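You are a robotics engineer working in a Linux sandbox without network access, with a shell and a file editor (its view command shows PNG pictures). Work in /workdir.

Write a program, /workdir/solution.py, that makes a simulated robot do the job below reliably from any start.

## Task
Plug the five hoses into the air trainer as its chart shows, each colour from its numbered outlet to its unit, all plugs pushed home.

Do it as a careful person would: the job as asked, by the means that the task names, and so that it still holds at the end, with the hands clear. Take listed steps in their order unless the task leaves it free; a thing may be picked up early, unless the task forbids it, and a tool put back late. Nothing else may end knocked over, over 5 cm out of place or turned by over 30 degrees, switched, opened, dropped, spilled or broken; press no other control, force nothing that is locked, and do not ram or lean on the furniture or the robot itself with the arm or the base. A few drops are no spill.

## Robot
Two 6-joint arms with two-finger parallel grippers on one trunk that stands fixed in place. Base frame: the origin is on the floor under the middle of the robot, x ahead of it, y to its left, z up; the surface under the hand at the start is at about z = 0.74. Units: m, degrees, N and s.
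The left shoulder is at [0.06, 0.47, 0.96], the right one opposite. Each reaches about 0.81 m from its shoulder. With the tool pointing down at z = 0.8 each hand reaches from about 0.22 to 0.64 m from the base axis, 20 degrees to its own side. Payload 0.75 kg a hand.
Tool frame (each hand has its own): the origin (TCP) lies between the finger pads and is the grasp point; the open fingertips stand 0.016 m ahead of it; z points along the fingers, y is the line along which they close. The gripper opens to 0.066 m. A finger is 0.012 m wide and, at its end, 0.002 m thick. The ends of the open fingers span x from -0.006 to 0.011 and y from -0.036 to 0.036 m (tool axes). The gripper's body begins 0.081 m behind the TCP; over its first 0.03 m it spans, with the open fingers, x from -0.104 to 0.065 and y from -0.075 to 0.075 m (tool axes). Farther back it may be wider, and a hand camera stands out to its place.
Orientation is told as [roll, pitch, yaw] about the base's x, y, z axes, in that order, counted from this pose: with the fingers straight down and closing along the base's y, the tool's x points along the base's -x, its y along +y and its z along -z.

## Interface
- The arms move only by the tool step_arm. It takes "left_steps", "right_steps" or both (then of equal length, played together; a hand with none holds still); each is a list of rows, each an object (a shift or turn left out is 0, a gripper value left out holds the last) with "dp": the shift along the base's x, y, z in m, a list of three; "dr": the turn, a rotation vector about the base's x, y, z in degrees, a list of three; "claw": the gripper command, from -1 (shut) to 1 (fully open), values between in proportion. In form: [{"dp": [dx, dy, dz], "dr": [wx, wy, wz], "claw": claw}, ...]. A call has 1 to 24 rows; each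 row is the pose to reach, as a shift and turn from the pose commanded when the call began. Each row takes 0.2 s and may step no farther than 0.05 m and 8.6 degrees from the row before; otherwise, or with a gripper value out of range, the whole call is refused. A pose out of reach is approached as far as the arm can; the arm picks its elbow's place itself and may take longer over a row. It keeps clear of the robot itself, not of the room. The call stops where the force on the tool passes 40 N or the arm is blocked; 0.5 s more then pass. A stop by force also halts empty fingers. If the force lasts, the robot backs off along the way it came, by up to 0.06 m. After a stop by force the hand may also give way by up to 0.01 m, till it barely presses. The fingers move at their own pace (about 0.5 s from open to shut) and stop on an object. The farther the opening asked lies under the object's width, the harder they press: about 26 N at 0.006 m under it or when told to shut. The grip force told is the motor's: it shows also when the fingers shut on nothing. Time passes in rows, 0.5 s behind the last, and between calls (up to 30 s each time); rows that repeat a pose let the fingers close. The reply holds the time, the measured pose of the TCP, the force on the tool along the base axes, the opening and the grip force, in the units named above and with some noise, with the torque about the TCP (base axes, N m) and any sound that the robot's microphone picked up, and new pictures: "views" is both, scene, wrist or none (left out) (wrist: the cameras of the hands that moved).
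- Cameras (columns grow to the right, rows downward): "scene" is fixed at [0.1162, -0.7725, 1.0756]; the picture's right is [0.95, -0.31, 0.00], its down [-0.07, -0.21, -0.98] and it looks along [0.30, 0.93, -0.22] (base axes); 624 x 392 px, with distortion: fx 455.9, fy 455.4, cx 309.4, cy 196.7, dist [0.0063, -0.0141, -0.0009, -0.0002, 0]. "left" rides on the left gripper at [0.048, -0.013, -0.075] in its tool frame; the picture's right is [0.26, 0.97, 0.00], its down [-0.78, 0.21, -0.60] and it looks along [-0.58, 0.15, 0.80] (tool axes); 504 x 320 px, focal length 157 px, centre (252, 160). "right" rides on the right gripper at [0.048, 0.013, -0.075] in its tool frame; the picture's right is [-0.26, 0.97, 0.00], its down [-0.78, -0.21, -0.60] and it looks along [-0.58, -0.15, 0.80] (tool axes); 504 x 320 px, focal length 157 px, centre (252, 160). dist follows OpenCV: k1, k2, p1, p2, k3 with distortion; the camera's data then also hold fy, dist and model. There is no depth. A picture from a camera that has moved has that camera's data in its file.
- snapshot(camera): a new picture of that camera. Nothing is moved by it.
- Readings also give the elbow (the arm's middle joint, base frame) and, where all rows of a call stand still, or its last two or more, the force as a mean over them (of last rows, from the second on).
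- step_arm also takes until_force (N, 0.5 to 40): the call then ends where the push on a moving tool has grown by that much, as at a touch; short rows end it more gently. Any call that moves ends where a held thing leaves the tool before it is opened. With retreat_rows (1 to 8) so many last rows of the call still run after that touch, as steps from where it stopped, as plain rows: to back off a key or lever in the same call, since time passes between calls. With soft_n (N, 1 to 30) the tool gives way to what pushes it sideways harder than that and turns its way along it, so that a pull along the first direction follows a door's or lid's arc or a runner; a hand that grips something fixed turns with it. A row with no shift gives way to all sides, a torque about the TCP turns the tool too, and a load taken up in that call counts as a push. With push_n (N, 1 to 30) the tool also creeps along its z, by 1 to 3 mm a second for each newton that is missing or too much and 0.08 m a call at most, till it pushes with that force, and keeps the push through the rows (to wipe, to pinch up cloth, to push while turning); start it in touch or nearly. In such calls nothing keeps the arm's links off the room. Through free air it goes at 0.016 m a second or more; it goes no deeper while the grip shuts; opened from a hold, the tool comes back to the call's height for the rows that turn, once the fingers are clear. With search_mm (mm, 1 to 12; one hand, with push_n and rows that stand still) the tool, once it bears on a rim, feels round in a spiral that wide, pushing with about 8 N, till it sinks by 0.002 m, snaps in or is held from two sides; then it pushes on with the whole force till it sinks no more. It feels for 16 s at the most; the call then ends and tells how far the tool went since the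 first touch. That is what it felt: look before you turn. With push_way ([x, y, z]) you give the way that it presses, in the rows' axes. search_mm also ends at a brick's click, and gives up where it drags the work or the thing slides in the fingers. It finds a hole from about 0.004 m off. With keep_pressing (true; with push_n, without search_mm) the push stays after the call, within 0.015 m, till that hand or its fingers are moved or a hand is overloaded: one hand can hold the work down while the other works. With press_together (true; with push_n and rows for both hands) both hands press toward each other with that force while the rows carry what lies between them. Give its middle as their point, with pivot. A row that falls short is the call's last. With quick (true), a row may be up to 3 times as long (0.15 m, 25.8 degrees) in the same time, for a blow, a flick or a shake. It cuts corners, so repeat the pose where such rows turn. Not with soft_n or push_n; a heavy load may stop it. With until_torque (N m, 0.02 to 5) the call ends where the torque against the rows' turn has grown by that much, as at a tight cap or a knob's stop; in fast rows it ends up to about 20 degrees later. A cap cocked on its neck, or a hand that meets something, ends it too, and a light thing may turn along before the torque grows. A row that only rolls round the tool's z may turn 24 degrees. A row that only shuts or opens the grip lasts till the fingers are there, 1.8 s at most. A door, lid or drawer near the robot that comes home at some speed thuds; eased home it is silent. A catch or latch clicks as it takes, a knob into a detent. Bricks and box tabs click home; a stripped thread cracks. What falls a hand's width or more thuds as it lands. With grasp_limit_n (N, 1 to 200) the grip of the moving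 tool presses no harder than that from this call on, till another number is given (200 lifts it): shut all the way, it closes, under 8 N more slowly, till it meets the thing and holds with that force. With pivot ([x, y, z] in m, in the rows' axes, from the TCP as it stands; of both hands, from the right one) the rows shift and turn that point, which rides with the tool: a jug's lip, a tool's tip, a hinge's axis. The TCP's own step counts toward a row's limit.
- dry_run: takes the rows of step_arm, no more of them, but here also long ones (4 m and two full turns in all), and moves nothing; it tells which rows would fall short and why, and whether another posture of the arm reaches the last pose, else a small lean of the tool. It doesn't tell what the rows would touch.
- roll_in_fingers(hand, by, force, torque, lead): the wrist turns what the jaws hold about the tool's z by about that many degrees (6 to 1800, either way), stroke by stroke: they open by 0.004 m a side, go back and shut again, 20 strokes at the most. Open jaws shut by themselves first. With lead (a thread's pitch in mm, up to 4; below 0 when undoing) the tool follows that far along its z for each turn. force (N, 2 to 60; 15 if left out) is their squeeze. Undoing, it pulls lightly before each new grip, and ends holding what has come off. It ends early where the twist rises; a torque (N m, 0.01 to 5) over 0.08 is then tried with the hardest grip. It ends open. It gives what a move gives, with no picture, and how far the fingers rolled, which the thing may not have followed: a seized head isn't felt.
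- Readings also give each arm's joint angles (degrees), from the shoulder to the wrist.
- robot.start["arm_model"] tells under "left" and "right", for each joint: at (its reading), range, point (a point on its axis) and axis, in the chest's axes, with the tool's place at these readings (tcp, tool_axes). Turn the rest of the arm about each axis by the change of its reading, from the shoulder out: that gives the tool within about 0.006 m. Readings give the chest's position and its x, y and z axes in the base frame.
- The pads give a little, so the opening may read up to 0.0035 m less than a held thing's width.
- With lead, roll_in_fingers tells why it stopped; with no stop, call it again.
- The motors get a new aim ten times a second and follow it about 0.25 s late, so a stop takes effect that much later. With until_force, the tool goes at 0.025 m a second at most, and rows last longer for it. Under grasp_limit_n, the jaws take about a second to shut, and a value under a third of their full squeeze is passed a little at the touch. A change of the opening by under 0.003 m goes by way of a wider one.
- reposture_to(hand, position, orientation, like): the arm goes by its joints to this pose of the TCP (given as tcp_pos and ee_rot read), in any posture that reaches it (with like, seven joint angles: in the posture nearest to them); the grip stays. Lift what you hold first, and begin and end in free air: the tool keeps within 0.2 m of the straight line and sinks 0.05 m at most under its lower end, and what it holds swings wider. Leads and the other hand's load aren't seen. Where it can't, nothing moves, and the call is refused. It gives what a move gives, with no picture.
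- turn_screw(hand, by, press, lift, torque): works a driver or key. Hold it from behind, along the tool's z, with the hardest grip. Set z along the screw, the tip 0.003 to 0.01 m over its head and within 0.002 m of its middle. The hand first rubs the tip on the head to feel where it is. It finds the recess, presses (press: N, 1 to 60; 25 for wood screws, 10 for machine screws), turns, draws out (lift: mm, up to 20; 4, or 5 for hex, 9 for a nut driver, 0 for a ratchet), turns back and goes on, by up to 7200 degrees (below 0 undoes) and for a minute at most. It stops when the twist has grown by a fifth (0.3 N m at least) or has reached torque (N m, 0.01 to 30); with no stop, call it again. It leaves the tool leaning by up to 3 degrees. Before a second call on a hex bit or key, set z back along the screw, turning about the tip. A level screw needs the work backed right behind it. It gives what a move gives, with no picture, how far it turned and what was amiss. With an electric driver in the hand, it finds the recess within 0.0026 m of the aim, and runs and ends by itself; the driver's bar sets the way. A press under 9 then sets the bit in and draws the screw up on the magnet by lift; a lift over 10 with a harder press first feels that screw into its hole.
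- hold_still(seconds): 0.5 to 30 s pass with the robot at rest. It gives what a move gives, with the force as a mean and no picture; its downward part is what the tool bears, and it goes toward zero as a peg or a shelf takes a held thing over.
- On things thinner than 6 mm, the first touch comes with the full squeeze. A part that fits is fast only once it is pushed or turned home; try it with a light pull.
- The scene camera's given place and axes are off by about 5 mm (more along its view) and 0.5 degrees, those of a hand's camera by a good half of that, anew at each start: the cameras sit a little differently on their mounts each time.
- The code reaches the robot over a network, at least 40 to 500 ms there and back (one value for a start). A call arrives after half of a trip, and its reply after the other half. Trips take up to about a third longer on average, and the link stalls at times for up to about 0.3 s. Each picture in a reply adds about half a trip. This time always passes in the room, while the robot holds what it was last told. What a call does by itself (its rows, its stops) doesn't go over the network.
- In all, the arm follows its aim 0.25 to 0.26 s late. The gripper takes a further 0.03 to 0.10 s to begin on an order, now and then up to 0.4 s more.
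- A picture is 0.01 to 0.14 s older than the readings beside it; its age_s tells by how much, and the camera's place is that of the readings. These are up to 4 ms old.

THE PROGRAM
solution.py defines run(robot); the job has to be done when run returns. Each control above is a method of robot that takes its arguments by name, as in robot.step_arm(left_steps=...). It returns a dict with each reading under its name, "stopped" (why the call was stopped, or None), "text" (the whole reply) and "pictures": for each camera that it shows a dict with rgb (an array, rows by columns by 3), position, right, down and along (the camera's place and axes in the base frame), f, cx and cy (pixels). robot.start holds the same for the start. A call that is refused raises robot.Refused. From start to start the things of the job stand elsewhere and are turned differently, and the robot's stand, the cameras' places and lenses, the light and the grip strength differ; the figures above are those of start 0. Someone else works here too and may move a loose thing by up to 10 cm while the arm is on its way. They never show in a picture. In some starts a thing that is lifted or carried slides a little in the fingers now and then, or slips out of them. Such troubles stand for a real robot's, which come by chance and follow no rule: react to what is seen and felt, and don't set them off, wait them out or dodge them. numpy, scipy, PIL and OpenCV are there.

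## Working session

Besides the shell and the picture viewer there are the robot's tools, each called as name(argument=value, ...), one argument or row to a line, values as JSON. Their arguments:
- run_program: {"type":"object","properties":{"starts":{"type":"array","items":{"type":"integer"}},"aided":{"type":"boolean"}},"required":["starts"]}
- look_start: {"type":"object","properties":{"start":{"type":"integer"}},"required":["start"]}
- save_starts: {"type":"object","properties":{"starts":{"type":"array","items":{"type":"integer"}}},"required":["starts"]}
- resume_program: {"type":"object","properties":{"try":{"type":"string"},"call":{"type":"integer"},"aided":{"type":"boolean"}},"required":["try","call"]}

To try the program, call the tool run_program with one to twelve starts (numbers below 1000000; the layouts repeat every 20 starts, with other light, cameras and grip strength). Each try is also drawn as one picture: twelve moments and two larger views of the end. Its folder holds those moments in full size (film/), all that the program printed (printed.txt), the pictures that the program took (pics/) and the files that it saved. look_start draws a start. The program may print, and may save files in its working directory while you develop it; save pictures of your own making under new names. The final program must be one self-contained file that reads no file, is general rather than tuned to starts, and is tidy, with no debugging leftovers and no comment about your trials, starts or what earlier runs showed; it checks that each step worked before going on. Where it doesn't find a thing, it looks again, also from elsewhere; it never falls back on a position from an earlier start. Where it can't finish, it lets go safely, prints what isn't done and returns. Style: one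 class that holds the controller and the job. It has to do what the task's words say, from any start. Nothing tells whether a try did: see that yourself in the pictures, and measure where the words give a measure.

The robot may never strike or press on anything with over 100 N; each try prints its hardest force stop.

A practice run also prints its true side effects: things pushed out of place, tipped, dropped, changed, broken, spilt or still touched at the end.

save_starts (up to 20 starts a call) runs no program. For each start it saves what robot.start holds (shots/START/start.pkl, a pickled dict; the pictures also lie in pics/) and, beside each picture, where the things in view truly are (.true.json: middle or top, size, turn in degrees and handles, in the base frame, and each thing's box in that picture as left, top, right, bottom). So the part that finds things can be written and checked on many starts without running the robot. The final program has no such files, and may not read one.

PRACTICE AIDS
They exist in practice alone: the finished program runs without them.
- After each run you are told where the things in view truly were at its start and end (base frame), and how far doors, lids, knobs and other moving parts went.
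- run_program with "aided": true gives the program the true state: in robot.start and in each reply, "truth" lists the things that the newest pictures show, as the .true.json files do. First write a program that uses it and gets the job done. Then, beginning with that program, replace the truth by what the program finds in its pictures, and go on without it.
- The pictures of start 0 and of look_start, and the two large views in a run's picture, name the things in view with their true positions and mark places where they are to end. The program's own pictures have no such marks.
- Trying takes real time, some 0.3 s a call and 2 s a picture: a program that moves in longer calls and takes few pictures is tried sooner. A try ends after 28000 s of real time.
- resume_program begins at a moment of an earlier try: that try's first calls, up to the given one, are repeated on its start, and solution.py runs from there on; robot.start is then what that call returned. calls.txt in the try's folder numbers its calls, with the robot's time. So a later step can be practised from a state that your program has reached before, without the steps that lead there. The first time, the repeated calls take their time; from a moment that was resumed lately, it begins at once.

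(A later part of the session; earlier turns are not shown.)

```bash
cd /workdir && cat src/60_job.py
```

```text
    # ------------------------------------------------------------------ looking

    def survey(self, first, rise=0.0):
        """Look over the table with both hands, this one first."""
        views = []
        for arm in sorted(self.arms, key=lambda arm: arm is not first):
            self.working = arm
            for x, y, z, tilt in ((-0.085, 0.06, 0.22, 12), (-0.21, 0.07, 0.2, 14), (-0.135, 0.27, 0.17, 30)):
                pose = self.station(arm, x, 0.04 + (y + rise) * arm.side, z + rise, tilt, -20 * arm.side)
                self.move(arm, self.within_reach(arm, pose), self.FULL_OPENING, 0.035)
                views.append(self.look(arm))
            self.park(arm)
            views.append(self.look(arm))
        self.study(views)
        self.log("survey", self.plugged, len(self.plugs), views=self.views, plugs=self.plugs)

    def seek(self, plug):
        """Look from several sides at the place where a plug seems to be hidden."""
        target = np.clip(plug.pose[:3, 3], [-0.28, -0.33, 0], [-0.02, 0.36, 0])
        self.working = arm = self.arm_for(target[1])
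        tilts = np.array([25, 5, 20]) + 250 * min(target[0] + 0.17, 0)
        views = [self.look_at(arm, target, [-0.0025 * (tilt + 2), aside * arm.side, 0.1], tilt)
                 for tilt, aside in zip(tilts, (-0.02, 0.02, 0.07))]
        self.park(arm)
        self.study(self.views + views, [plug.colour])
        self.log("seek", plug.colour, target, views=views, plugs=self.plugs)

    def look_again(self, grip):
        """Look from close by at what is to be taken, and plan the grip on it anew."""
        arm, old = grip.arm, grip.plug
        above = self.backed(grip.pose, self.APPROACH)
        self.move(arm, self.within_reach(arm, self.raised(above, 0.13)), 0.05)
        self.move(arm, self.within_reach(arm, self.raised(above, 0.085)))
        view = self.look(arm)
        self.study(self.views + [view], [old.colour])
        plug = min((plug for plug in self.plugs if plug.colour == old.colour),
                   key=lambda plug: np.linalg.norm((plug.pose - old.pose)[:3, 3]))
        plug.socket = old.socket
        if grip.pull is None:
            if not plug.score or np.linalg.norm((plug.pose - old.pose)[:3, 3]) > 0.015:
                plug, body = old, self.project(view, self.carry(old.pose, np.outer([0, 0.004, 0.008], [1, 0, 0])))
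                if self.sample(view.shows[old.colour] + view.covers[old.colour], body).mean() < 0.5:
                    raise RuntimeError(f"the {old.colour} plug isn't where it was seen")
            self.log("again", self.show(plug.pose), "%.2f" % plug.score)
            self.refine(plug)
            self.log("refined", self.show(plug.pose), self.truth(plug.pose), view=view, pose=plug.pose)
        new = (self.plan_grip if grip.pull is None else self.plan_tug)(plug, [arm])
        if new is None:
            raise RuntimeError(f"the fingers have no room at the {plug.colour} plug")
        self.log("  grip", getattr(new, "tilt", 0), new.opening, getattr(new, "socket", new.pull), "cost %.1f" % new.cost, new.pose[:3, 3] * 1000)
        return new

    def refine(self, plug):
        """Fit a lying plug's outline in the nearest views that show it well."""
        centre, axis = plug.pose[None, :3, 3], plug.pose[None, :3, 0]
        views = [view for view in self.views if self.likeness(view, plug.colour, centre, axis)[0] > 0.45]
        views = sorted(views, key=lambda view: np.linalg.norm(view.camera[:3, 3] - centre))[:4]
        pose = self.fit_plug([(view, view.camera) for view in views], plug.pose,
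                             [0.003, 0.003, 0.002, 0.001, 0.1, 0.15])
        plug.pose = self.plug_pose(pose[:3, 3], pose[:3, 0])

    def measure_hold(self, arm, colour, hold):
        """See how the plug lies in the fingers, where its hose may have tipped it up."""
        view = self.look(arm)
        holds = np.array([self.nudged(hold, np.radians([0, 0, 0, 0, -rise, 0])) for rise in range(0, 91, 5)])
        poses = view.tool @ holds
        alike = self.likeness(view, colour, poses[:, :3, 3], poses[:, :3, 0])
        if alike.max() > alike[0] + 0.21:
            hold = holds[alike.argmax()]
        seen = self.fit_plug([(view, arm.mount)], hold, [0.001, 0.0004, 0.0004, 0.001, 0.07, 0.02])
        self.log("hold", arm.opening, self.show(view.tool @ hold), self.show(view.tool @ seen), self.truth(view.tool @ seen), view=view, pose=view.tool @ seen)
        return seen

    def measure_hold_at_face(self, arm, hold):
        """The same while the pin stands on the trainer's face, which tells how far ahead it is."""
        view = self.look(arm)
        hold = self.nudged(hold, (0.0008 - self.carry(view.tool @ hold, self.TIP)[0]) * hold[:3, 0])
        seen = self.fit_plug([(view, arm.mount)], hold, [0.0003, 0.0006, 0.002, 0.001, 0.2, 0.05], 20)
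        self.log("face", arm.opening, self.show(view.tool @ hold), self.show(view.tool @ seen), self.truth(view.tool @ seen), view=view, pose=view.tool @ seen)
        return seen

    def seat_depth(self, socket, colour):
        """See how deep a plug of this colour sits in a socket, where it may hang askew; None if there is none."""
        arm, home = self.arm_for(self.SOCKET_Y[socket]), self.socket_pose(socket)[:3, 3]
        out, skew = np.mgrid[0:0.0135:0.001, -24:25:12].reshape(2, -1)
        axes = self.direction(out * skew, 0 * out)
        centres = home * [0, 1, 1] + (home[0] - out)[:, None] * axes
        for offset, tilt in (([-0.013, 0, 0.042], 10), ([-0.02, 0.03 * arm.side, 0.06], 15)):
            view = self.look_at(arm, home, offset, tilt)
            alike = self.likeness(view, colour, centres, axes) * (1 - 0.004 * np.abs(skew))
            if view.located and alike.max() > self.SEEN:
                guess = self.plug_pose(centres[alike.argmax()], axes[alike.argmax()])
                pose = self.fit_plug([(view, view.camera)], guess, [0.005, 0.001, 0.0002, 0.001, 0.01, 0.03], 20)
                self.log("seat", socket, colour, "%.2f" % alike.max(), self.show(pose), self.truth(pose), view=view, pose=pose)
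                return self.carry(pose, self.TIP)[0]
        self.log("seat", socket, colour, "EMPTY %.2f" % alike.max(), view=view, pose=self.socket_pose(socket))
        return None

    # ----------------------------------------------------------------- handling

    def raised(self, pose, height):
        """The pose straight above another with the TCP at least this high."""
        return self.nudged(pose, np.array([0, 0, max(height - pose[2, 3], 0)]))

    def backed(self, pose, distance):
        """A pose drawn back along the fingers."""
        return self.nudged(pose, -distance * pose[:3, 2])

    def off_table(self, pose, opening):
        """A pose drawn back just so far that the fingertips clear the table."""
        corners = list(product((-0.006, 0.011), (-opening / 2 - 0.002, opening / 2 + 0.002), [0.016]))
        return self.backed(pose, min(self.carry(pose, corners)[:, 2].min() + 0.0003, 0) / pose[2, 2])

    def close_in(self, arm, pose, opening, narrow, approach=APPROACH):
        """Bring the open fingers down round something, along their own direction."""
        above, near = self.within_reach(arm, self.backed(pose, approach)), self.backed(pose, 0.016)
        if np.linalg.norm((above - self.tool(arm))[:2, 3]) > 0.01:
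            self.move(arm, self.within_reach(arm, self.raised(above, 0.085)), opening)
        self.move(arm, above, opening)
        self.move(arm, near, pace=0.012, until_force=self.BUMP)
        self.trim(arm, near, self.PINCH, [0.0012, 0.0012, 0.003], 3)
        goal = self.off_table(pose, narrow)
        self.move(arm, self.backed(self.off_table(pose, opening), 0.001), pace=0.004)
        self.move(arm, goal, narrow, pace=0.001)
        self.log("  at", self.twist(goal, self.tool(arm))[:3] * 1000, arm.force)
        for _ in range(2):
            if arm.force[2] < 8:
                self.trim(arm, goal, self.PINCH, [0.004, 0.004, 0.0012], 1)
        if arm.force[2] > 8:
            self.bear(arm, self.tool(arm), [0, 0, -1])
        self.log("  at", self.twist(goal, self.tool(arm))[:3] * 1000, arm.force)
        if (self.tool(arm) - goal)[2, 3] > 0.003:
            raise RuntimeError("something lies under the fingertips")

    def shut(self, arm, squeeze=200):
        """Shut the fingers; a stop halts them halfway, so they are then told once more."""
        if self.set_opening(arm, 0, grasp_limit_n=squeeze)["stopped"]:
            self.set_opening(arm, 0)

    @staticmethod
    def check_grip(arm, least=0.011, most=0.0155):
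        if not least < arm.opening < most:
            raise RuntimeError(f"the fingers stand {arm.opening:.4f} m apart and have no proper hold")

    def pick_up(self, grip):
        """Take a plug off the table and return its pose in the tool's frame."""
        arm, pose, lying = grip.arm, grip.pose, grip.plug.pose
        self.close_in(arm, pose, grip.opening, 0.018)
        self.shut(arm)
        self.log("  closed", arm.opening)
        self.check_grip(arm, self.FIRM, 0.0142)
        hold = np.linalg.inv(self.tool(arm)) @ self.raised(lying, self.REST_Z)
        hold = self.frame(Rotation.from_euler("y", np.arctan2(-hold[2, 0], hold[0, 0])).as_matrix(),
                          hold[:3, 3] * [1, 0, 1])
        back = np.array([min(-0.085 - pose[0, 3], -0.012), 0, 0]) - 0.012 * lying[:3, 0] * (pose[0, 3] > -0.17)
        for goal in (self.nudged(pose, [0, 0, 0.012] - 0.012 * lying[:3, 0]),
                     self.raised(self.nudged(pose, back), 0.04), self.raised(self.nudged(pose, back), self.CARRY_Z)):
            self.move(arm, self.within_reach(arm, goal), pace=0.012, until_force=self.BUMP)
        self.check_grip(arm)
        return hold

    def tug(self, grip):
        """Take a hose lightly and draw its plug out to where it can be taken."""
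        arm = grip.arm
        self.close_in(arm, grip.pose, grip.opening, 0.013)
        self.shut(arm, 12)
        self.log("  closed", arm.opening)
        self.check_grip(arm, 0.0025, 0.011)
        lifted = self.nudged(grip.pose, np.array([0, 0, 0.006]))
        self.move(arm, lifted)
        self.move(arm, self.nudged(lifted, grip.pull), pace=0.008, until_force=self.BUMP)
        self.move(arm, self.nudged(lifted, grip.pull + [0, 0, 0.022 - lifted[2, 3], 0, 0, 0]), pace=0.008)
        self.let_go(arm)

    def push_home(self, arm, aim, tip):
        """Push ever harder straight into the socket; return whether the pin went in."""
        depths = [-0.002]
        for force in range(1, 24, 2):
            goal = self.nudged(aim, np.array([np.clip(depths[-1] + 0.0015, 0.001, self.PIN_LENGTH + 0.004), 0, 0]))
            reply = self.bear(arm, goal, [force, 0, 0])
            self.log("    push", force, self.carry(self.tool(arm), tip) * 1000, arm.force, arm.opening, "snap" in reply["text"], reply["stopped"] or "")
            self.check_grip(arm)
            miss = self.carry(self.tool(arm), tip) - self.carry(aim, tip)
            depths.append(miss[0])
            progress = depths[-1] - depths[1]
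            if reply["stopped"] or arm.opening < self.FIRM - 0.0003 or miss[0] > self.PIN_LENGTH + 0.004:
                return progress > 0.004
            if "heard: snap" in reply["text"]:
                self.bear(arm, self.nudged(self.tool(arm), np.array([0.0005, 0, 0])), [force + 1, 0, 0])
                return True
            if force >= 11 and progress < 0.002 or force >= 15 and progress < 0.005:
                return False
            if force <= 5 and miss[0] > 0.0015:
                aim = self.nudged(aim, miss * [0, 0.6, 0.3])
        return True

    def draw_back(self, arm, aim, tip):
        """Ease the push off and draw the pin clear of the socket."""
        for force in (0, -3, -6, -9, -12, -15):
            depth = self.carry(self.tool(arm), tip)[0]
            if force and depth < 0.001:
                break
            self.bear(arm, self.nudged(aim, np.array([depth - 0.003, 0, 0])), [force, 0, 0])
        self.bear(arm, self.nudged(aim, np.array([-0.008, 0, 0])), [0, 0, 0])

    def plug_in(self, grip, hold):
        """Carry a held plug to its socket and push it in; return whether it went in."""
        arm, socket, colour = grip.arm, grip.socket, grip.plug.colour
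        strain, angles = self.socket_angles(arm, socket, hold)
        if strain > 7:
            return False

        def aim(depth):
            return self.tool_for(self.socket_pose(socket, depth), hold, *angles)

        self.move(arm, self.within_reach(arm, self.raised(aim(-0.05), self.CARRY_Z)), pace=0.018)
        self.move(arm, self.within_reach(arm, self.raised(aim(-0.016), self.CARRY_Z - 0.01)), pace=0.015)
        for _ in range(2):
            self.move(arm, aim(-0.011), pace=0.01)
            self.check_grip(arm)
            hold = self.measure_hold(arm, colour, hold)
            if self.strain(arm, aim(self.PIN_LENGTH)) < 9:
                break
            strain, angles = self.socket_angles(arm, socket, hold)
            if strain > 9:
                return False
        for _ in range(3):
            if arm.opening < self.FIRM or self.strain(arm, aim(self.PIN_LENGTH)) > 9:
                break
            tip = self.carry(hold, self.TIP)
            self.move(arm, aim(-0.005), pace=0.005)
            self.trim(arm, aim(-0.002), tip, [0.0012, 0.0007, 0.0007])
            self.log("  aimed", angles, (self.carry(self.tool(arm), tip) - self.carry(aim(0), tip)) * 1000, arm.force)
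            at_face = aim(0)
            self.unchecked[socket] = colour
            if self.push_home(arm, at_face, tip):
                self.bear(arm, self.tool(arm), [2, 0, 0])
                self.let_go(arm)
                return True
            self.bear(arm, self.tool(arm), [3, 0, 0])
            hold = self.measure_hold_at_face(arm, hold)
            self.draw_back(arm, at_face, tip)
        return False

    def push_again(self, socket, depth):
        """Take hold of a plug that stands out of its socket and push it home."""
        pose, arm = self.socket_pose(socket, depth), self.arm_for(self.SOCKET_Y[socket])
        hold = self.hold_for(min((26, 33, 20), key=lambda tilt: self.socket_strain(arm, socket, tilt)))
        pose = self.tool_for(pose, hold, *self.socket_angles(arm, socket, hold, [0])[1])
        opening = 0.024 + 0.7 * (self.PIN_LENGTH - depth)
        self.close_in(arm, pose, opening, opening - 0.004, 0.03)
        self.shut(arm)
        self.check_grip(arm)
        for force in range(5, 20, 2):
            reply = self.bear(arm, self.nudged(self.tool(arm), np.array([0.0005, 0, 0])), [force, 0, 0])
            self.log("    repush", force, self.tool(arm)[:3, 3] * 1000, arm.force, arm.opening, "snap" in reply["text"], reply["stopped"] or "")
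            if reply["stopped"] or "heard: snap" in reply["text"] or force > 13 and arm.force[0] < -20:
                break
        self.bear(arm, self.tool(arm), [2, 0, 0])
        self.let_go(arm)

    def secure(self, socket, colour):
        """Look at a socket and push its plug till it is seen to be home; return whether it is."""
        for slack in (0.0009, 0.0014, 0.002):
            depth = self.seat_depth(socket, colour)
            if depth is None:
                self.plugged.pop(socket, None)
                return False
            self.plugged[socket] = colour
            if depth > self.PIN_LENGTH - slack:
                return True
            self.log("PUSH AGAIN", socket, depth)
            try:
                self.push_again(socket, depth)
            except self.troubles:
                self.log("TROUBLE", "in push again")
                self.recover(self.working)
        return False

    def lay_down(self, grip, hold):
        """Lay a held plug where it can be taken better."""
        arm = grip.arm
        here = self.tool(arm)
        here = self.nudged(here, np.array([min(-0.06 - here[0, 3], 0), 0, 0]))
        self.move(arm, self.within_reach(arm, self.raised(here, self.CARRY_Z)), pace=0.012)
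        pose = self.nudged(self.resting_place(grip, hold), np.array([0, 0, 0.004]))
        self.log("lay", self.show(pose @ hold))
        self.move(arm, self.within_reach(arm, self.raised(pose, self.CARRY_Z)), pace=0.018)
        self.move(arm, pose, pace=0.012)
        self.let_go(arm)

    def let_go(self, arm):
        """Open the fingers a little and draw them up, clear of plugs and hoses."""
        self.set_opening(arm, max(arm.opening + 0.005, 0.023))
        pose = self.tool(arm)
        if pose[2, 3] > 0.04:
            pose = self.nudged(pose, 0.02 * self.unit(-pose[:3, 2] * [0.3, 1, 1]))
        else:
            pose = self.backed(pose, self.APPROACH)
        self.move(arm, self.within_reach(arm, pose), pace=0.008)
        self.move(arm, self.within_reach(arm, self.raised(self.nudged(pose, np.array([-0.01, 0, 0])), 0.1)))

    def recover(self, arm):
        """After a failed step, put down whatever the hand holds and raise it."""
        pose = self.tool(arm)
        with suppress(*self.troubles):
            if 0.003 < arm.opening < 0.017 and pose[2, 3] > 0.035:
                pose = self.nudged(pose, np.array([min(-0.11 - pose[0, 3], 0), 0, 0]))
                for goal in (pose, self.nudged(pose, np.array([0, 0, 0.032 - pose[2, 3]]))):
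                    self.move(arm, self.within_reach(arm, goal), pace=0.012)
        for _ in range(3):
            with suppress(*self.troubles):
                if self.tool(arm)[2, 3] < 0.09 or arm.opening < 0.017:
                    self.let_go(arm)

    # ------------------------------------------------------------------ the job

    def check_sockets(self):
        """Make sure of the sockets at which something may have changed."""
        for socket in sorted(self.unchecked):
            self.take_turn(self.arm_for(self.SOCKET_Y[socket]))
            self.home[socket] = self.secure(socket, self.unchecked[socket])
            del self.unchecked[socket]

    def take_turn(self, arm):
        """Make room for an arm by parking the one that worked last."""
        if arm is not self.working:
            self.park(self.working)
        self.working = arm

    def next_grip(self):
        """Look, if need be also from elsewhere, till a plug or a hose can be taken; None if none can."""
        for rise in (0.0, 0.04, -0.02):
            self.survey(self.working, rise)
            grip = self.choose()
            wanted = [grip.plug.colour, *self.plugged.values()] if grip else self.COLOURS
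            for plug in [plug for plug in self.plugs if plug.score < 0.4 and plug.colour in wanted]:
                self.seek(plug)
                grip = self.choose()
            if grip:
                return grip
            self.tried.clear()
        return None

    def handle(self, grip):
        """Bring one plug into its socket, or a step nearer to it."""
        self.working = grip.arm
        self.log("TAKE", grip.plug.colour, grip.plug.socket, getattr(grip, "socket", "tug"), grip.arm.name)
        try:
            grip = self.look_again(grip)
            if grip.pull is not None:
                self.tug(grip)
                return
            hold = self.pick_up(grip)
        finally:
            self.tried[grip.plug.colour].append(grip)
        if grip.socket is None or not self.plug_in(grip, hold):
            self.lay_down(grip, hold)

    def work(self):
        """Plug in one plug after the other, and look at them all once more at the end."""
        for _ in range(self.ROUNDS):
            try:
                self.check_sockets()
                if len(self.plugged) == len(self.SOCKET_Y):
                    self.unchecked = dict(self.plugged)
                    self.check_sockets()
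                    if len(self.plugged) == len(self.SOCKET_Y) and not self.unchecked:
                        return
                elif grip := self.next_grip():
                    self.handle(grip)
                else:
                    return
            except self.troubles as trouble:
                self.log("TROUBLE", trouble)
                self.recover(self.working)

    def run(self):
        try:
            self.get_ready()
        except self.troubles as trouble:
            print(f"Not done: no hose is plugged in, because {trouble}.")
            return
        self.work()
        with suppress(*self.troubles):
            self.park(self.working)
        undone = [colour for colour, sockets in self.chart.items() if not all(map(self.home.get, sockets))]
        print(f"Not done: not home at both ends: {', '.join(undone)}." if undone else "All ten plugs are home.")
```

```bash
cd /workdir && cat src/30_move.py src/42_trace.py src/40_see.py
```

```text
    # ------------------------------------------------------------------ moving

    def send(self, arm, commands, opening=None, **options):
        """Run one call whose rows are these commanded joint angles."""
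        start = self.forward(arm, arm.joints + arm.lead)[0]
        rows = []
        for joints in commands:
            change = self.twist(start, self.forward(arm, joints)[0])
            rows.append({"dp": change[:3].tolist(), "dr": np.degrees(change[3:]).tolist()})
            if opening is not None:
                rows[-1]["claw"] = float(np.clip(2 * opening / self.FULL_OPENING - 1, -1, 1))
        reply = self.robot.step_arm(**{arm.name + "_steps": rows}, **options)
        self.note_readings(arm, reply)
        arm.lead = np.zeros(6) if reply["stopped"] else commands[-1] - arm.joints
        if "heard: pop" in reply["text"]:
            self.unchecked.update(self.plugged)
        return reply

    def stiction(self, arm, joints):
        """How far each joint's command must lead before the joint gives way."""
        reach = np.linalg.norm(self.forward(arm, joints)[0][:2, 3] - arm.points[0, :2])
        return np.radians([0.16, 0.08 + 1.42 * reach, 0.34, 0.11, 0.09, 0.11])

    def follow(self, arm, path, opening=None, **options):
        """Go through free air along joint angles, leading each joint by its stiction."""
        commands, before, lead = [], arm.joints, arm.lead
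        for joints in path:
            step = joints - before
            lead = np.where(np.abs(step) > 4e-4, np.sign(step) * self.stiction(arm, joints), lead)
            commands.append(joints + lead)
            before = joints
        commands.append(commands[-1])
        for first in range(0, len(commands), 24):
            reply = self.send(arm, commands[first:first + 24], opening, **options)
            if reply["stopped"]:
                return reply
        band = self.stiction(arm, arm.joints)
        slid = (arm.joints - (before - step)) * np.sign(step) > np.radians([0.06, 0.06, 0.12, 0.2, 0.15, 0.2])
        arm.lead = np.where(slid, lead, np.clip(arm.lead, -0.9 * band, 0.9 * band))
        return reply

    def trim(self, arm, goal, point, slack, tries=6):
        """Creep until a point that rides with the tool is within slack (x, y, z) of its goal."""
        for _ in range(tries):
            tool = self.tool(arm)
            miss = np.r_[self.carry(goal, point) - self.carry(tool, point), self.twist(tool, goal)[3:]]
            if np.linalg.norm(miss[:3] / slack) < 1:
                return True
            jacobian = self.jacobian_at(arm, arm.joints, tool[:3, :3] @ point)
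            if np.linalg.norm(miss[:3]) < 0.003:
                jacobian[:, 1] = 0
            weights = 1 / np.r_[slack, np.full(3, 0.06)]
            step = np.linalg.lstsq(np.vstack([jacobian * weights[:, None], np.eye(6) / 0.05]),
                                   np.r_[miss * weights, np.zeros(6)], rcond=None)[0]
            self.follow(arm, [arm.joints + 0.85 * step])
        return False

    def jacobian_at(self, arm, joints, offset):
        """The Jacobian, in the trainer's axes, of a point at this offset from the TCP."""
        jacobian = np.kron(np.eye(2), self.base[:3, :3]) @ self.forward(arm, joints)[1]
        jacobian[:3] += np.cross(jacobian[3:].T, offset).T
        return jacobian

    def bear(self, arm, goal, force, **options):
        """In contact: make for a pose so that the fingertips would push there with this force."""
        joints = self.joints_for(arm, goal, arm.joints)
        if joints is None:
            raise RuntimeError(f"the {arm.name} hand can't reach its goal")
        torques = self.jacobian_at(arm, joints, 0.013 * goal[:3, 2])[:3].T @ force
        start = arm.joints + arm.lead
        end = (joints + torques / self.STIFFNESS
               + self.stiction(arm, joints) * np.clip((joints - arm.joints) / 0.001, -1, 1))
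        count = 2 + int(np.abs(end - start).max() / 0.02)
        return self.send(arm, list(np.linspace(start, end, count + 1)[1:]) + [end] * 2, **options)

    def move(self, arm, goal, opening=None, pace=0.03, **options):
        """Take the tool along a straight line to a pose."""
        start, first = self.tool(arm), arm.joints
        last = self.posture_for(arm, goal)
        if last is None:
            raise RuntimeError(f"the {arm.name} hand can't reach its goal")
        count = 1 + int(max(np.linalg.norm(goal[:3, 3] - start[:3, 3]) / pace, np.linalg.norm(last - first) / 0.09,
                            np.linalg.norm(self.twist(start, goal)[3:]) / 0.08))
        path = []
        for share in np.arange(1, count) / count:
            share -= 0.04 * np.sin(2 * np.pi * share)
            blend = first + share * (last - first)
            pose = self.frame(self.tool(arm, blend)[:3, :3], start[:3, 3] + share * (goal - start)[:3, 3])
            joints = self.joints_for(arm, pose, blend, 1)
            path.append(blend if joints is None else joints)
        stopped = self.follow(arm, path + [last], opening, **options)["stopped"]
        if stopped:
            raise RuntimeError(f"the {arm.name} hand was stopped: {stopped}")

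    def set_opening(self, arm, opening, **options):
        return self.send(arm, [arm.joints + arm.lead] * 2, opening, **options)

    @classmethod
    def attitude(cls, tilt, heading=0.0, lean=0.0):
        """Tool axes with the fingers tilted forward, leaning sideways and headed (degrees)."""
        return Rotation.from_euler("yxz", [-tilt, lean, heading], degrees=True).as_matrix() @ cls.TOOL_DOWN


    def carve(self, views, colours):
        """For each colour, how well all views agree that it fills each cell of the space over the table."""
        weights = np.full(self.CELLS, 0.1, np.float32)
        sums = {colour: weights * np.float32(np.log(0.3)) for colour in colours}
        for view in views:
            camera = view.camera.astype(np.float32)
            pixels = self.project(view, self.cells, camera).astype(np.float32)
            weight = self.sample(view.clear, pixels) * 0.1 / ((self.cells - camera[:3, 3]) ** 2).sum(-1)
            weights = weights + weight
            for colour in colours:
                # Another hose may hide this one, and a thin yellow one blurs into the tone of brass.
                shown = np.max([view.shows[colour], 0.35 * view.shows["hose"],
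                                0.5 * view.shows["brass"] * (colour == "yellow")], 0)
                sums[colour] += weight * self.sample(np.log(0.04 + shown), pixels)
        return {colour: np.exp(total / weights) for colour, total in sums.items()}

    def agreement(self, views, colour, known, values):
        """How much the views look like one more plug at each row of x, y, z, heading and rise (0 to 1)."""
        centres, axes = values[:, :3], self.direction(values[:, 3], values[:, 4])
        total, weights, doubt = 0.0, 0.04, 0.0
        for view in views:
            eye = view.camera[:3, 3]
            pixels = self.project(view, centres + np.array([-0.018, -0.006, 0, 0.006, 0.018])[:, None, None] * axes)
            seen = self.sample(view.unhidden, pixels)
            weight = seen.min(0) * 0.01 / ((centres - eye) ** 2).sum(1) ** 2
            for pose in known:
                weight *= np.linalg.norm(np.cross(pose[:3, 3] - eye, self.unit(centres - eye)), axis=1) > 0.01
            total, weights = total + weight * self.likeness(view, colour, centres, axes), weights + weight
            doubt = doubt + (seen - self.sample(view.shows[colour] + view.covers[colour], pixels))[1:4].mean(0) ** 2
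        sunk = self.REST_Z + 0.01 * np.abs(axes[:, 2]) - centres[:, 2]
        in_trainer = centres[:, 0] + 0.024 * np.abs(axes[:, 0])
        return (total / weights / (1 + doubt) - np.interp(sunk, [-0.1, -0.008, 0, 0.01], [0.2, 0.09, 0, 0.3])
                - 50 * np.maximum(in_trainer, 0))

    def spot_plug(self, views, colour, space, known):
        """The likeliest plug of one colour besides the known ones: its pose and score."""
        thick = ndimage.uniform_filter(space, (5, 5, 3), mode="constant")
        peaks = np.argwhere(thick == ndimage.maximum_filter(thick, (1, 1, 7)))
        centres = peaks * self.CELL + self.CORNER
        worth = thick[tuple(peaks.T)] - 2 * centres[:, 2]
        for pose in known:
            worth[np.linalg.norm(centres - pose[:3, 3], axis=1) < 0.015] = 0
        turns = np.mgrid[0:2 * np.pi:np.pi / 12, -0.5:0.6:0.5].reshape(2, -1).T
        guesses = np.c_[np.repeat(centres[np.argsort(-worth)[:300]], len(turns), 0), np.tile(turns, (300, 1))]

        def score(values):
            return self.agreement(views, colour, known, values)

        scores, found = score(guesses), []
        for _ in range(3):
            first = guesses[scores.argmax()]
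            found.append(self.best_guess(score, first, np.diag([0.002, 0.002, 0.004, 0.12, 0.2]) ** 2, 500, 6))
            scores[np.linalg.norm(guesses[:, :3] - first[:3], axis=1) < 0.01] = -1
        scores = score(np.array(found))
        best = found[scores.argmax()]
        return self.plug_pose(best[:3], self.direction(*best[3:])), scores.max()

    def grow(self, space, paths, scores, goal, left):
        """Lengthen the candidate paths of a hose by one step, keeping the best that can still reach a goal."""
        bends = np.mgrid[-0.6:0.61:0.15, -0.5:0.51:0.25].reshape(2, -1).T
        ways = self.unit(paths[:, -1] - paths[:, -2])
        sides = self.unit(np.cross([0, 0, 1], ways))
        ways = self.unit(ways[:, None] + bends @ np.stack([sides, np.cross(ways, sides)], 1))
        points = paths[:, -1:] + self.HOSE_STEP * ways
        x, y, z = points.transpose(2, 0, 1)
        found = ndimage.map_coordinates(space, ((points - self.CORNER) / self.CELL).T, order=1, cval=0.25).T
        astray = np.max([(0.002 - z) * (np.minimum(x, y) > self.TABLE_EDGE), z - 0.075, x + 0.01, y - 0.43,
                         0.3 * (np.linalg.norm(points - goal, axis=2) - left)], 0, initial=0)
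        scores = scores[:, None] + found - bends ** 2 @ [0.7, 1.2] - 0.8 * np.abs(z) - 200 * astray
        order, points = np.argsort(-scores, None), points.reshape(-1, 3)
        cells = np.floor(points[order] / [0.004, 0.004, 0.008]) @ [1, 1e3, 1e6]
        keep = order[np.sort(np.unique(cells, return_index=True)[1])[:500]]
        paths = np.concatenate([paths[keep // len(bends)], points[keep, None]], 1)
        apart = np.linalg.norm((paths[:, :-3] - paths[:, -1:]) * [1, 1, 0.4], axis=2).min(1, initial=1)
        return paths, scores.ravel()[keep] - found.ravel()[keep] * np.interp(apart, [0.005, 0.009], [0.8, 0])

    def trace_hose(self, space, start, end=None):
        """Follow a hose from one plug, to the other if that is known: its score and its points."""
        space = ndimage.gaussian_filter(space, 0.6)
        space[-8:] = 0
        for pose in [start] if end is None else [start, end]:
            space[np.linalg.norm(self.cells - pose[:3, 3], axis=3) < 0.013] = 0
        stub = self.TAIL - np.outer([-1, 0, 1, 2], [self.HOSE_STEP, 0, 0])
        ending = self.carry(start if end is None else end, stub[:0:-1])
        paths, scores, finished = self.carry(start, stub[None, :2]), np.zeros(1), []
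        longest = self.HOSE_LENGTH + (0 if end is None else 0.04)
        for length in np.arange(self.HOSE_STEP, longest, self.HOSE_STEP):
            left = np.inf if end is None else max(longest - length - 0.025, 0.02)
            paths, scores = self.grow(space, paths, scores, ending[0], left)
            miss = 0 if end is None else np.maximum(np.linalg.norm(paths[:, -3:] - ending, axis=2) - 0.004, 0).sum(1)
            means = (scores - 100 * miss) * self.HOSE_STEP / max(length, 0.45 * length + 0.5 * self.HOSE_LENGTH)
            finished.append((means.max(), paths[means.argmax(), 1:]))
        return max(finished[-1 if end is None else -24:], key=lambda item: item[0])

    def cross_legs(self, hose, start, end):
        """Where the legs of a hose meet, one lies across the other; join them up that way."""
        gaps = np.linalg.norm(hose[:, None, :2] - hose[:, :2], axis=2) + np.tri(len(hose), k=12)
        first, last = np.unravel_index(gaps.argmin(), gaps.shape)
        before, bend, after = np.split(hose, [first + 1, last])
        fork = np.vstack([self.carry(start, self.TIP), before, after, self.carry(end, self.TIP)])
        touching = gaps.min() < 0.007 and self.area(bend) * self.area(fork) > 0
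        return np.vstack([before, bend[::-1], after]) if touching else hose

    def shown(self, colour, points):
        """How much the views, the near ones above all, show a colour at points (0 to 1)."""
        total, weights = 0.0, 5.0
        for view in self.views:
            pixels = self.project(view, points)
            weight = self.sample(view.clear, pixels) / ((points - view.camera[:3, 3]) ** 2).sum(1)
            total, weights = total + weight * self.sample(view.shows[colour], pixels), weights + weight
        return total / weights

    def study(self, views, colours=COLOURS):
        """Work out from views how the hoses run and where the loose plugs lie; hidden ones score 0."""
        self.views, self.plugs = views, [plug for plug in self.plugs if plug.colour not in colours]
        for colour, space in self.carve(views, colours).items():
            ends = [Record(pose=self.socket_pose(socket), score=1.0, loose=False)
                    for socket in self.chart[colour] if socket in self.plugged]
            while len(ends) < 2:
                pose, score = self.spot_plug(views, colour, space, [end.pose for end in ends])
                ends.append(Record(pose=pose, score=score * (score > self.SEEN), loose=True))
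            first, second = sorted(ends, key=lambda end: -end.score)
            fit, hose = self.trace_hose(space, first.pose, second.pose)
            if second.score < 0.55:
                free_fit, free = self.trace_hose(space, first.pose)
                self.log("  doubt", colour, self.show(second.pose), "%.2f fit %.2f free %.2f" % (second.score, fit, free_fit), free[-1])
                if second.score - 2 * max(free_fit - fit, 0) < self.SEEN:
                    axis = self.unit((free[-1] - free[-4]) * [1, 1, 0])
                    hose, second.score = free, 0.0
                    second.pose = self.plug_pose(free[-1] - self.TAIL[0] * axis, axis)
            hose = self.cross_legs(hose, first.pose, second.pose)
            found = ndimage.map_coordinates(space, ((hose - self.CORNER) / self.CELL).T, order=1)
            evidence = np.minimum(found, self.shown(colour, hose))
            self.hoses[colour], seen = hose, evidence >= 0.55 * np.percentile(evidence, 70)
            self.plugs += [Record(colour=colour, pose=end.pose, score=end.score, twin=twin.pose,
                                  hose=hose[::way], seen=seen[::way])
                           for end, twin, way in ((first, second, 1), (second, first, -1)) if end.loose]

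    # ------------------------------------------------------------ finding plugs

    def classify(self, view):
        """Give a view, for each material, how much each pixel looks like it."""
        pixels = self.project(view, np.mgrid[-0.28:-0.02:0.01, -0.28:0.42:0.01, 0:1].reshape(3, -1).T)
        seen = self.sample(view.clear, pixels) > 0.99
        table = np.median(self.sample(view.image, pixels[seen]), 0) if seen.any() else view.image.mean((0, 1))
        logs = np.log((cv2.GaussianBlur(view.image, (0, 0), 0.6) + 3) / (table + 3))
        tones = np.dstack([logs[..., 0] - logs[..., 1], logs[..., 2] - logs[..., 1], logs.mean(2)])
        view.shows = {name: (view.unhidden / (1 + (((tones - middle) / span) ** 2).sum(2) ** 3)).astype(np.float32)
                      for name, (middle, span) in self.MATERIALS.items()}
        grey = np.where(view.unhidden > 0, np.clip(200 + 60 * tones[..., 2], 0, 255), 200).astype(np.float32)
        view.shows["black"] *= np.clip((cv2.medianBlur(grey.astype(np.uint8), 45) - grey - 3) / 12, 0, 1)
        for colour in self.COLOURS:
            view.shows[colour] = cv2.morphologyEx(view.shows[colour], cv2.MORPH_CLOSE, None)
        view.shows["hose"] = np.max([view.shows[colour] for colour in self.COLOURS], 0)
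        view.covers = {colour: cv2.dilate(view.shows["hose"] - view.shows[colour], None) * (1 - view.shows[colour])
                       for colour in self.COLOURS}

    def likeness(self, view, colour, centres, axes):
        """How much a view looks like a plug of this colour at each centre and axis (0 to 1)."""
        sights = self.unit(view.camera[:3, 3] - centres)
        across = self.unit(np.cross(sights, axes))
        slant = (sights * axes).sum(1)
        slant = np.clip(slant / np.sqrt(1.01 - slant ** 2), -1.2, 1.2)[:, None, None]

        def share(image, spots, shift=0.0):
            along, aside = np.array(spots).T[..., None] / 1000
            points = centres[:, None] + (along + shift) * axes[:, None] + aside * across[:, None]
            return self.sample(image, self.project(view, points)).mean(1)

        own, brass, steel = (view.shows[name] for name in (colour, "brass", "steel"))
        cover = view.covers[colour]
        rear, front = -0.003 * np.maximum(slant, 0), -0.003 * np.minimum(slant, 0)
        spots = [(x, y) for x in (-9, -3, 3, 9) for y in (-5, 0, 5)]
        body = share(own, spots) / np.maximum(1 - 0.8 * share(cover, spots), 0.5)
        ferrule = share(np.maximum(brass, 0.5 * np.maximum(steel, cover)),
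                        [(x, y) for x in (-16, -19) for y in (-2, 0, 2)], rear)
        pin = share(np.maximum(steel, 0.5 * cover), [(17, 0), (20, 0), (22, 0)], front)
        around = (share(own, [(x, y) for x in (-7, 0, 7) for y in (-11, 11)])
                  + share(own, [(17, y) for y in (-6, 0, 6)], 2 * front)
                  + share(own, [(-17, y) for y in (-6, 0, 6)], rear)) / 3
        return body * (0.3 + 0.45 * ferrule + 0.25 * pin) * (1 - 0.7 * around)

    @staticmethod
    def direction(heading, rise):
        return np.stack([np.cos(heading) * np.cos(rise), np.sin(heading) * np.cos(rise), np.sin(rise)], -1)

    @classmethod
    def plug_pose(cls, centre, axis):
        """A plug's pose with its y level."""
        side = cls.unit(np.cross([0, 0, 1], axis))
        return cls.frame(np.c_[axis, side, np.cross(axis, side)], centre)
```

```bash
cd /workdir; cat sm.sh dv.sh pl2.py edit.py; sh sm.sh 023
```

```text
#!/bin/sh
# sm.sh RUN : one-line story per try
for d in /workdir/runs/$1*; do echo "$(basename $d): $(grep -E 'TAKE|TROUBLE|PUSH AGAIN|EMPTY|seek|Error|heard|not located| lay ' $d/dev.txt | sed -E 's/^([0-9]+) TAKE (\w+) ([0-9]) ([0-9]) .*/\2\3/; s/^([0-9]+) TAKE (\w+) ([0-9]) (\w+) .*/\1:\2\3-\4/; s/^[0-9]+ lay .*/lay/; s/(0\.0[0-9]{3})[0-9]+/\1/' | tr '\n' ';')"; done
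#!/bin/sh
# dv.sh RUN from to
awk -v a=$2 -v b=$3 '$1>=a && $1<=b' /workdir/runs/$1/dev.txt | grep -v doubt | cut -c1-${4:-150}
"pl2.py RUN start:call[:views] -> study + choose offline, overlay"
from det2 import *
def controller(r):
    s=H(Record(start=r.log[0][2],Refused=KeyError));s.base[:3,3]=list(r.views.values())[-1]['origin'];s.log=lambda *a,**k:print('  ',*a) if VERB else None
    s.show=lambda T:'(%.0f %.0f %.0f h%.0f)'%(*T[:3,3]*1000,np.degrees(np.arctan2(T[1,0],T[0,0])));s.truth=lambda T:''
    s.chart=dict(green=[0,3],red=[1,5],blue=[2,6],yellow=[4,8],black=[7,9]);r.s=s;return s
VERB=os.environ.get('V')
def drawgrip(r,v,im,g,S=1.4):
    s=r.s;im=np.ascontiguousarray(im[::-1,::-1]);f=lambda p:tuple(np.clip((s.project(v,np.array([p]))[0]+.5)*S,-9999,9999).astype(int))
    for sg in(-1,1): cv2.line(im,f(s.carry(g.pose,[-.003,sg*g.opening/2,.012])),f(s.carry(g.pose,[.009,sg*g.opening/2,.012])),(255,128,0),2)
    if g.pull is not None: cv2.arrowedLine(im,f(s.carry(g.pose,s.PINCH)),f(s.carry(g.pose,s.PINCH)+g.pull[:3]),(255,128,0),2)
    return np.ascontiguousarray(im[::-1,::-1])
if __name__=='__main__':
  np.set_printoptions(precision=2);ims=[];L=[];R={}
  for a in sys.argv[2:]:
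    n,k,ks=(a+':').split(':')[:3]
    if n not in R: R={n:Run(sys.argv[1]+'_start'+n)};controller(R[n])
    r=R[n];s=r.s;I=[x for x in surveys(r) if x[0]<=int(k)][-1];V=[r.view(i) for i in I];s.plugged=V[0].plugged
    t0=time.time();s.study(V);t1=time.time();g=s.choose()
    print(a,'%.1fs %.1fs'%(t1-t0,time.time()-t1),g and (g.plug.colour,g.plug.socket,g.arm.name,'cost %.1f'%g.cost,getattr(g,'socket','tug'),s.show(g.plug.pose),g.pull is not None and g.pull[[0,1,5]]))
    for j in ks:
        im=overlay(r,V[int(j)],s.plugs,{c:h[:,:3] for c,h in s.hoses.items()});ims.append(drawgrip(r,V[int(j)],im,g) if g else im);L.append('%s %d'%(n,I[int(j)]))
  if ims: mosaic(ims,2,'tmp/m.png',1,L)
def sub(p,*pairs):
    p='/workdir/'+p;t=open(p).read()
    for a,b in zip(pairs[::2],pairs[1::2]):
        assert t.count(a)==1,(p,t.count(a),a);t=t.replace(a,b)
    open(p,'w').write(t)
def method(name,text):
    "replace a method (with decorators) anywhere in src"
    import glob,re
    for p in glob.glob('/workdir/src/*.py'):
        t=open(p).read();m=re.search(r'(    @\w+\n)?    def %s\(.*?(?=\n\n    (def|@|#)|\n*\Z)'%name,t,re.S)
        if m:
            open(p,'w').write((t[:m.start()]+text.strip('\n')+t[m.end():]).replace('\n\n\n\n','\n\n'));return
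    raise KeyError(name)
023_start62: black9;black7;yellow8;yellow4;blue6;blue2;green3;361 not located;399 PUSH AGAIN 3 0.0128;green0;437 not located;477 not located;red5;red1;587 PUSH AGAIN 1 0.0079;610 PUSH AGAIN 1 0.0091;630 PUSH AGAIN 0 0.0125;640 TROUBLE in push again;649 PUSH AGAIN 2 0.0123;
023_start63: black9;black7;yellow8;yellow4;blue6;blue2;green3;green0;470:red5-None;lay;red1;560 seek red [-0.07  0.09  0.  ];560:red5-tug;598 seek red [-0.04  0.1   0.  ];598:red5-None;lay;613 TROUBLE the left hand was stopped: stopped in row 7 (left hand): the arm was blocked; the commanded pose is now the measured one;634:red5-None;lay;red5;673 not located;709 PUSH AGAIN 0 0.0123;733 PUSH AGAIN 2 0.0125;757 PUSH AGAIN 3 0.0113;776 PUSH AGAIN 3 0.0122;
023_start64: black9;black7;yellow8;yellow4;green3;green0;red5;red1;blue6;458 not located;517 seek blue [-0.05 -0.02  0.  ];517:blue2-tug;556 seek blue [-0.04 -0.02  0.  ];556:blue2-tug;568 TROUBLE something lies under the fingertips;587:blue2-tug;629 seek blue [-0.09 -0.05  0.  ];629:blue2-tug;blue2;lay;blue2;lay;blue2;lay;blue2;lay;blue2;    self.log("TAKE", grip.plug.colour, grip.plug.socket, getattr(grip, "socket", "tug"), grip.arm.name);    if r.takes[-9:].count(r.takes[-1]) == 9: raise KeyError('dev stop');KeyError: 'dev stop';
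023_start66: black9;black7;yellow8;yellow4;blue6;blue2;green3;green0;461:red5-None;lay;red5;red1;
023_start67: black9;black7;yellow8;yellow4;blue6;blue2;red5;red1;green3;524:green0-tug;557:green0-None;561 not located;lay;green0;642 PUSH AGAIN 7 0.0129;
023_start69: yellow8;yellow4;black9;black7;256 PUSH AGAIN 7 0.0125;green3;green0;lay;green0;blue6;blue2;red5;red1;650 PUSH AGAIN 7 0.0130;
023_start71: black9;black7;134 PUSH AGAIN 7 0.0127;yellow8;yellow4;blue6;blue2;green3;429:green0-tug;460:green0-None;lay;green0;red5;red1;645 PUSH AGAIN 2 0.0127;
023_start74: black9;black7;yellow8;yellow4;blue6;blue2;green3;423 not located;429 TROUBLE something lies under the fingertips;red5;red1;506 not located;542 seat 1 red EMPTY 0.02;red1;lay;579 ['heard: thud'];579 TROUBLE the left hand was stopped: stopped in row 7 (left hand): the held thing left the tool; the commanded pose is now the measured one;red1;lay;617 ['heard: thud'];617 TROUBLE the left hand was stopped: stopped in row 10 (left hand): the held thing left the tool; the commanded pose is now the measured one;637:red1-tug;red1;672 not located;green3;723 not located;758 PUSH AGAIN 3 0.0130;green0;838 PUSH AGAIN 2 0.0120;872 PUSH AGAIN 6 0.0123;
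023_start78: black9;black7;136 PUSH AGAIN 7 0.0129;yellow8;yellow4;blue6;blue2;green3;green0;red5;510 TROUBLE the left hand was stopped: stopped in row 4 (left hand): the arm was blocked; the commanded pose is now the measured one;511 ['heard: pop'];517 PUSH AGAIN 0 0.0109;541 seat 3 green EMPTY 0.01;543 PUSH AGAIN 4 0.0114;569 PUSH AGAIN 6 0.0129;green3;red5;red1;734 TROUBLE something lies under the fingertips;red1;771 TROUBLE the left hand was stopped: stopped in row 6 (left hand): the arm was blocked; the commanded pose is now the measured one;794:red1-tug;red1;829 not located;869 PUSH AGAIN 2 0.0082;897 PUSH AGAIN 6 0.0110;
023_start79: black9;black7;yellow8;yellow4;blue6;blue2;green3;green0;red5;512 not located;red1;582 not located;
```

```bash
cd /workdir && sh dv.sh 023_start64 250 460 170 | grep -v push | head -70
```

```text
252 again (-70.6 160.9 8.0 h-10 p3) 0.90
252 refined (-72.2 161.7 7.3 h-10 p0) true(-72.0 161.4 7.0 h-11 p0)
252   grip 26 0.03 3 cost 0.2 [-77.65 162.67  19.41]
257   at [ 0.15 -1.46 -0.27] [-2.2  3.2  1.3]
257   at [ 0.15 -1.46 -0.27] [-2.2  3.2  1.3]
258   closed 0.0136
265 hold 0.0136 (-37.5 69.8 49.9 h-0 p0) (-35.9 69.8 49.9 h-0 p0) true(-36.0 70.0 50.0 h0 p0)
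270   aimed (0, 0) [-1.56 -0.4  -0.47] [-3.7  4.2  0.6]
284 seat 3 green 0.55 (-12.5 72.4 48.0 h0 p1) true(-12.0 72.0 48.0 h-1 p0)
300 survey {9: 'black', 7: 'black', 8: 'yellow', 4: 'yellow', 3: 'green'} 5
300   swap blue 6 [2, 6]
300   swap blue 2 [2, 6]
300   green 0 (-107.1 173.0 8.1 h45 p3) score 0.79 drawback -16.0 snag 0 left t33 o0.030 s0 cost 0.3
300 TAKE green 0 0 left
304 again (-107.8 174.3 9.9 h43 p-1) 0.82
304 refined (-107.9 172.9 7.5 h43 p3) true(-108.4 173.6 7.9 h44 p0)
304   grip 33 0.03 0 cost 0.3 [-113.11  167.91   18.84]
309   at [-0.2   0.02 -0.84] [-2.6  3.5  0.8]
309   at [-0.2   0.02 -0.84] [-2.6  3.5  0.8]
310   closed 0.0136
317 hold 0.0136 (-37.5 301.4 48.6 h0 p-0) (-37.7 301.6 48.4 h0 p-3) true(-37.0 302.0 48.1 h2 p-3)
321   aimed (8, 0) [-2.15  0.23 -0.3 ] [-1.8  0.6  0.1]
336 seat 0 green 0.76 (-12.5 302.6 47.9 h0 p0) true(-12.0 303.0 48.0 h0 p0)
352 survey {9: 'black', 7: 'black', 8: 'yellow', 4: 'yellow', 3: 'green', 0: 'green'} 4
352   blue 2 (-188.6 14.2 8.2 h123 p-4) score 0.81 drawback 0.0 snag 0 left t-20 o0.021 sNone cost 9.0
352   tug blue right at [-179.92  -97.64   55.01] by [19.13 46.19  0.  ] cost 9.7
352   red 5 (-159.2 231.3 7.9 h15 p-2) score 0.81 drawback 5.0 snag 0 left t26 o0.030 s5 cost 0.1
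352 TAKE red 5 5 left
356 again (-158.9 231.2 8.6 h13 p0) 0.91
356 refined (-160.2 230.4 6.8 h14 p1) true(-159.9 230.5 8.0 h13 p0)
356   grip 26 0.03 5 cost 0.1 [-165.62  229.06   19.35]
362   at [-0.04  0.26  0.19] [-1.9  1.3  2.2]
362   at [-0.04  0.26  0.19] [-1.9  1.3  2.2]
363   closed 0.0136
370 hold 0.0136 (-38.1 -0.1 49.3 h-0 p0) (-38.0 -0.0 49.1 h-1 p-1) true(-38.0 0.0 49.0 h0 p-1)
373   aimed (-8, 0) [-1.94 -0.06 -0.04] [-4.1  5.9  0.6]
389 seat 5 red 0.63 (-11.1 0.6 48.1 h-0 p1) true(-12.0 0.0 48.0 h-1 p0)
405 survey {9: 'black', 7: 'black', 8: 'yellow', 4: 'yellow', 3: 'green', 0: 'green', 5: 'red'} 3
405   swap blue 6 [2, 6]
405   swap blue 2 [2, 6]
405   red 1 (-150.9 114.2 8.9 h59 p-4) score 0.75 drawback -16.0 snag 0 left t33 o0.030 s1 cost 0.3
405 TAKE red 1 1 left
409 again (-151.0 115.6 8.4 h60 p-3) 0.90
409 refined (-151.9 111.9 7.9 h62 p0) true(-151.9 113.2 8.0 h62 p0)
409   grip 33 0.03 1 cost 0.3 [-155.19  105.8    19.02]
413   at [-0.18  0.   -0.66] [ 0.9 -0.4  1. ]
413   at [-0.18  0.   -0.66] [ 0.9 -0.4  1. ]
414   closed 0.0136
421 hold 0.0136 (-37.7 228.0 48.5 h0 p-0) (-38.4 227.9 48.5 h-0 p-3) true(-37.0 228.0 47.1 h0 p0)
423   aimed (0, 0) [-2.49 -0.12 -0.42] [ 0.6 -1.5  0.7]
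439 seat 1 red 0.70 (-12.6 227.3 47.9 h1 p0) true(-12.0 227.0 47.0 h1 p2)
455 survey {9: 'black', 7: 'black', 8: 'yellow', 4: 'yellow', 3: 'green', 0: 'green', 5: 'red', 1: 'red'} 2
455   blue 2 (-187.2 13.2 8.1 h123 p-3) score 0.80 drawback 0.0 snag 0 left t-20 o0.021 sNone cost 8.9
455   tug blue right at [-174.28  -50.56   48.84] by [ -0. -75.   0.] cost 9.9
455   blue 6 (-230.8 16.1 9.1 h156 p9) score 0.92 drawback 8.3 snag 0 right t26 o0.030 s6 cost 0.0
455 TAKE blue 6 6 right
458 not located
458 again (-231.8 16.7 11.4 h156 p11) 0.81
458 refined (-231.2 16.6 10.0 h159 p12) true(-232.2 16.3 9.6 h-17 p11)
458   grip 26 0.03 6 cost 0.0 [-224.99   14.22   19.32]
```

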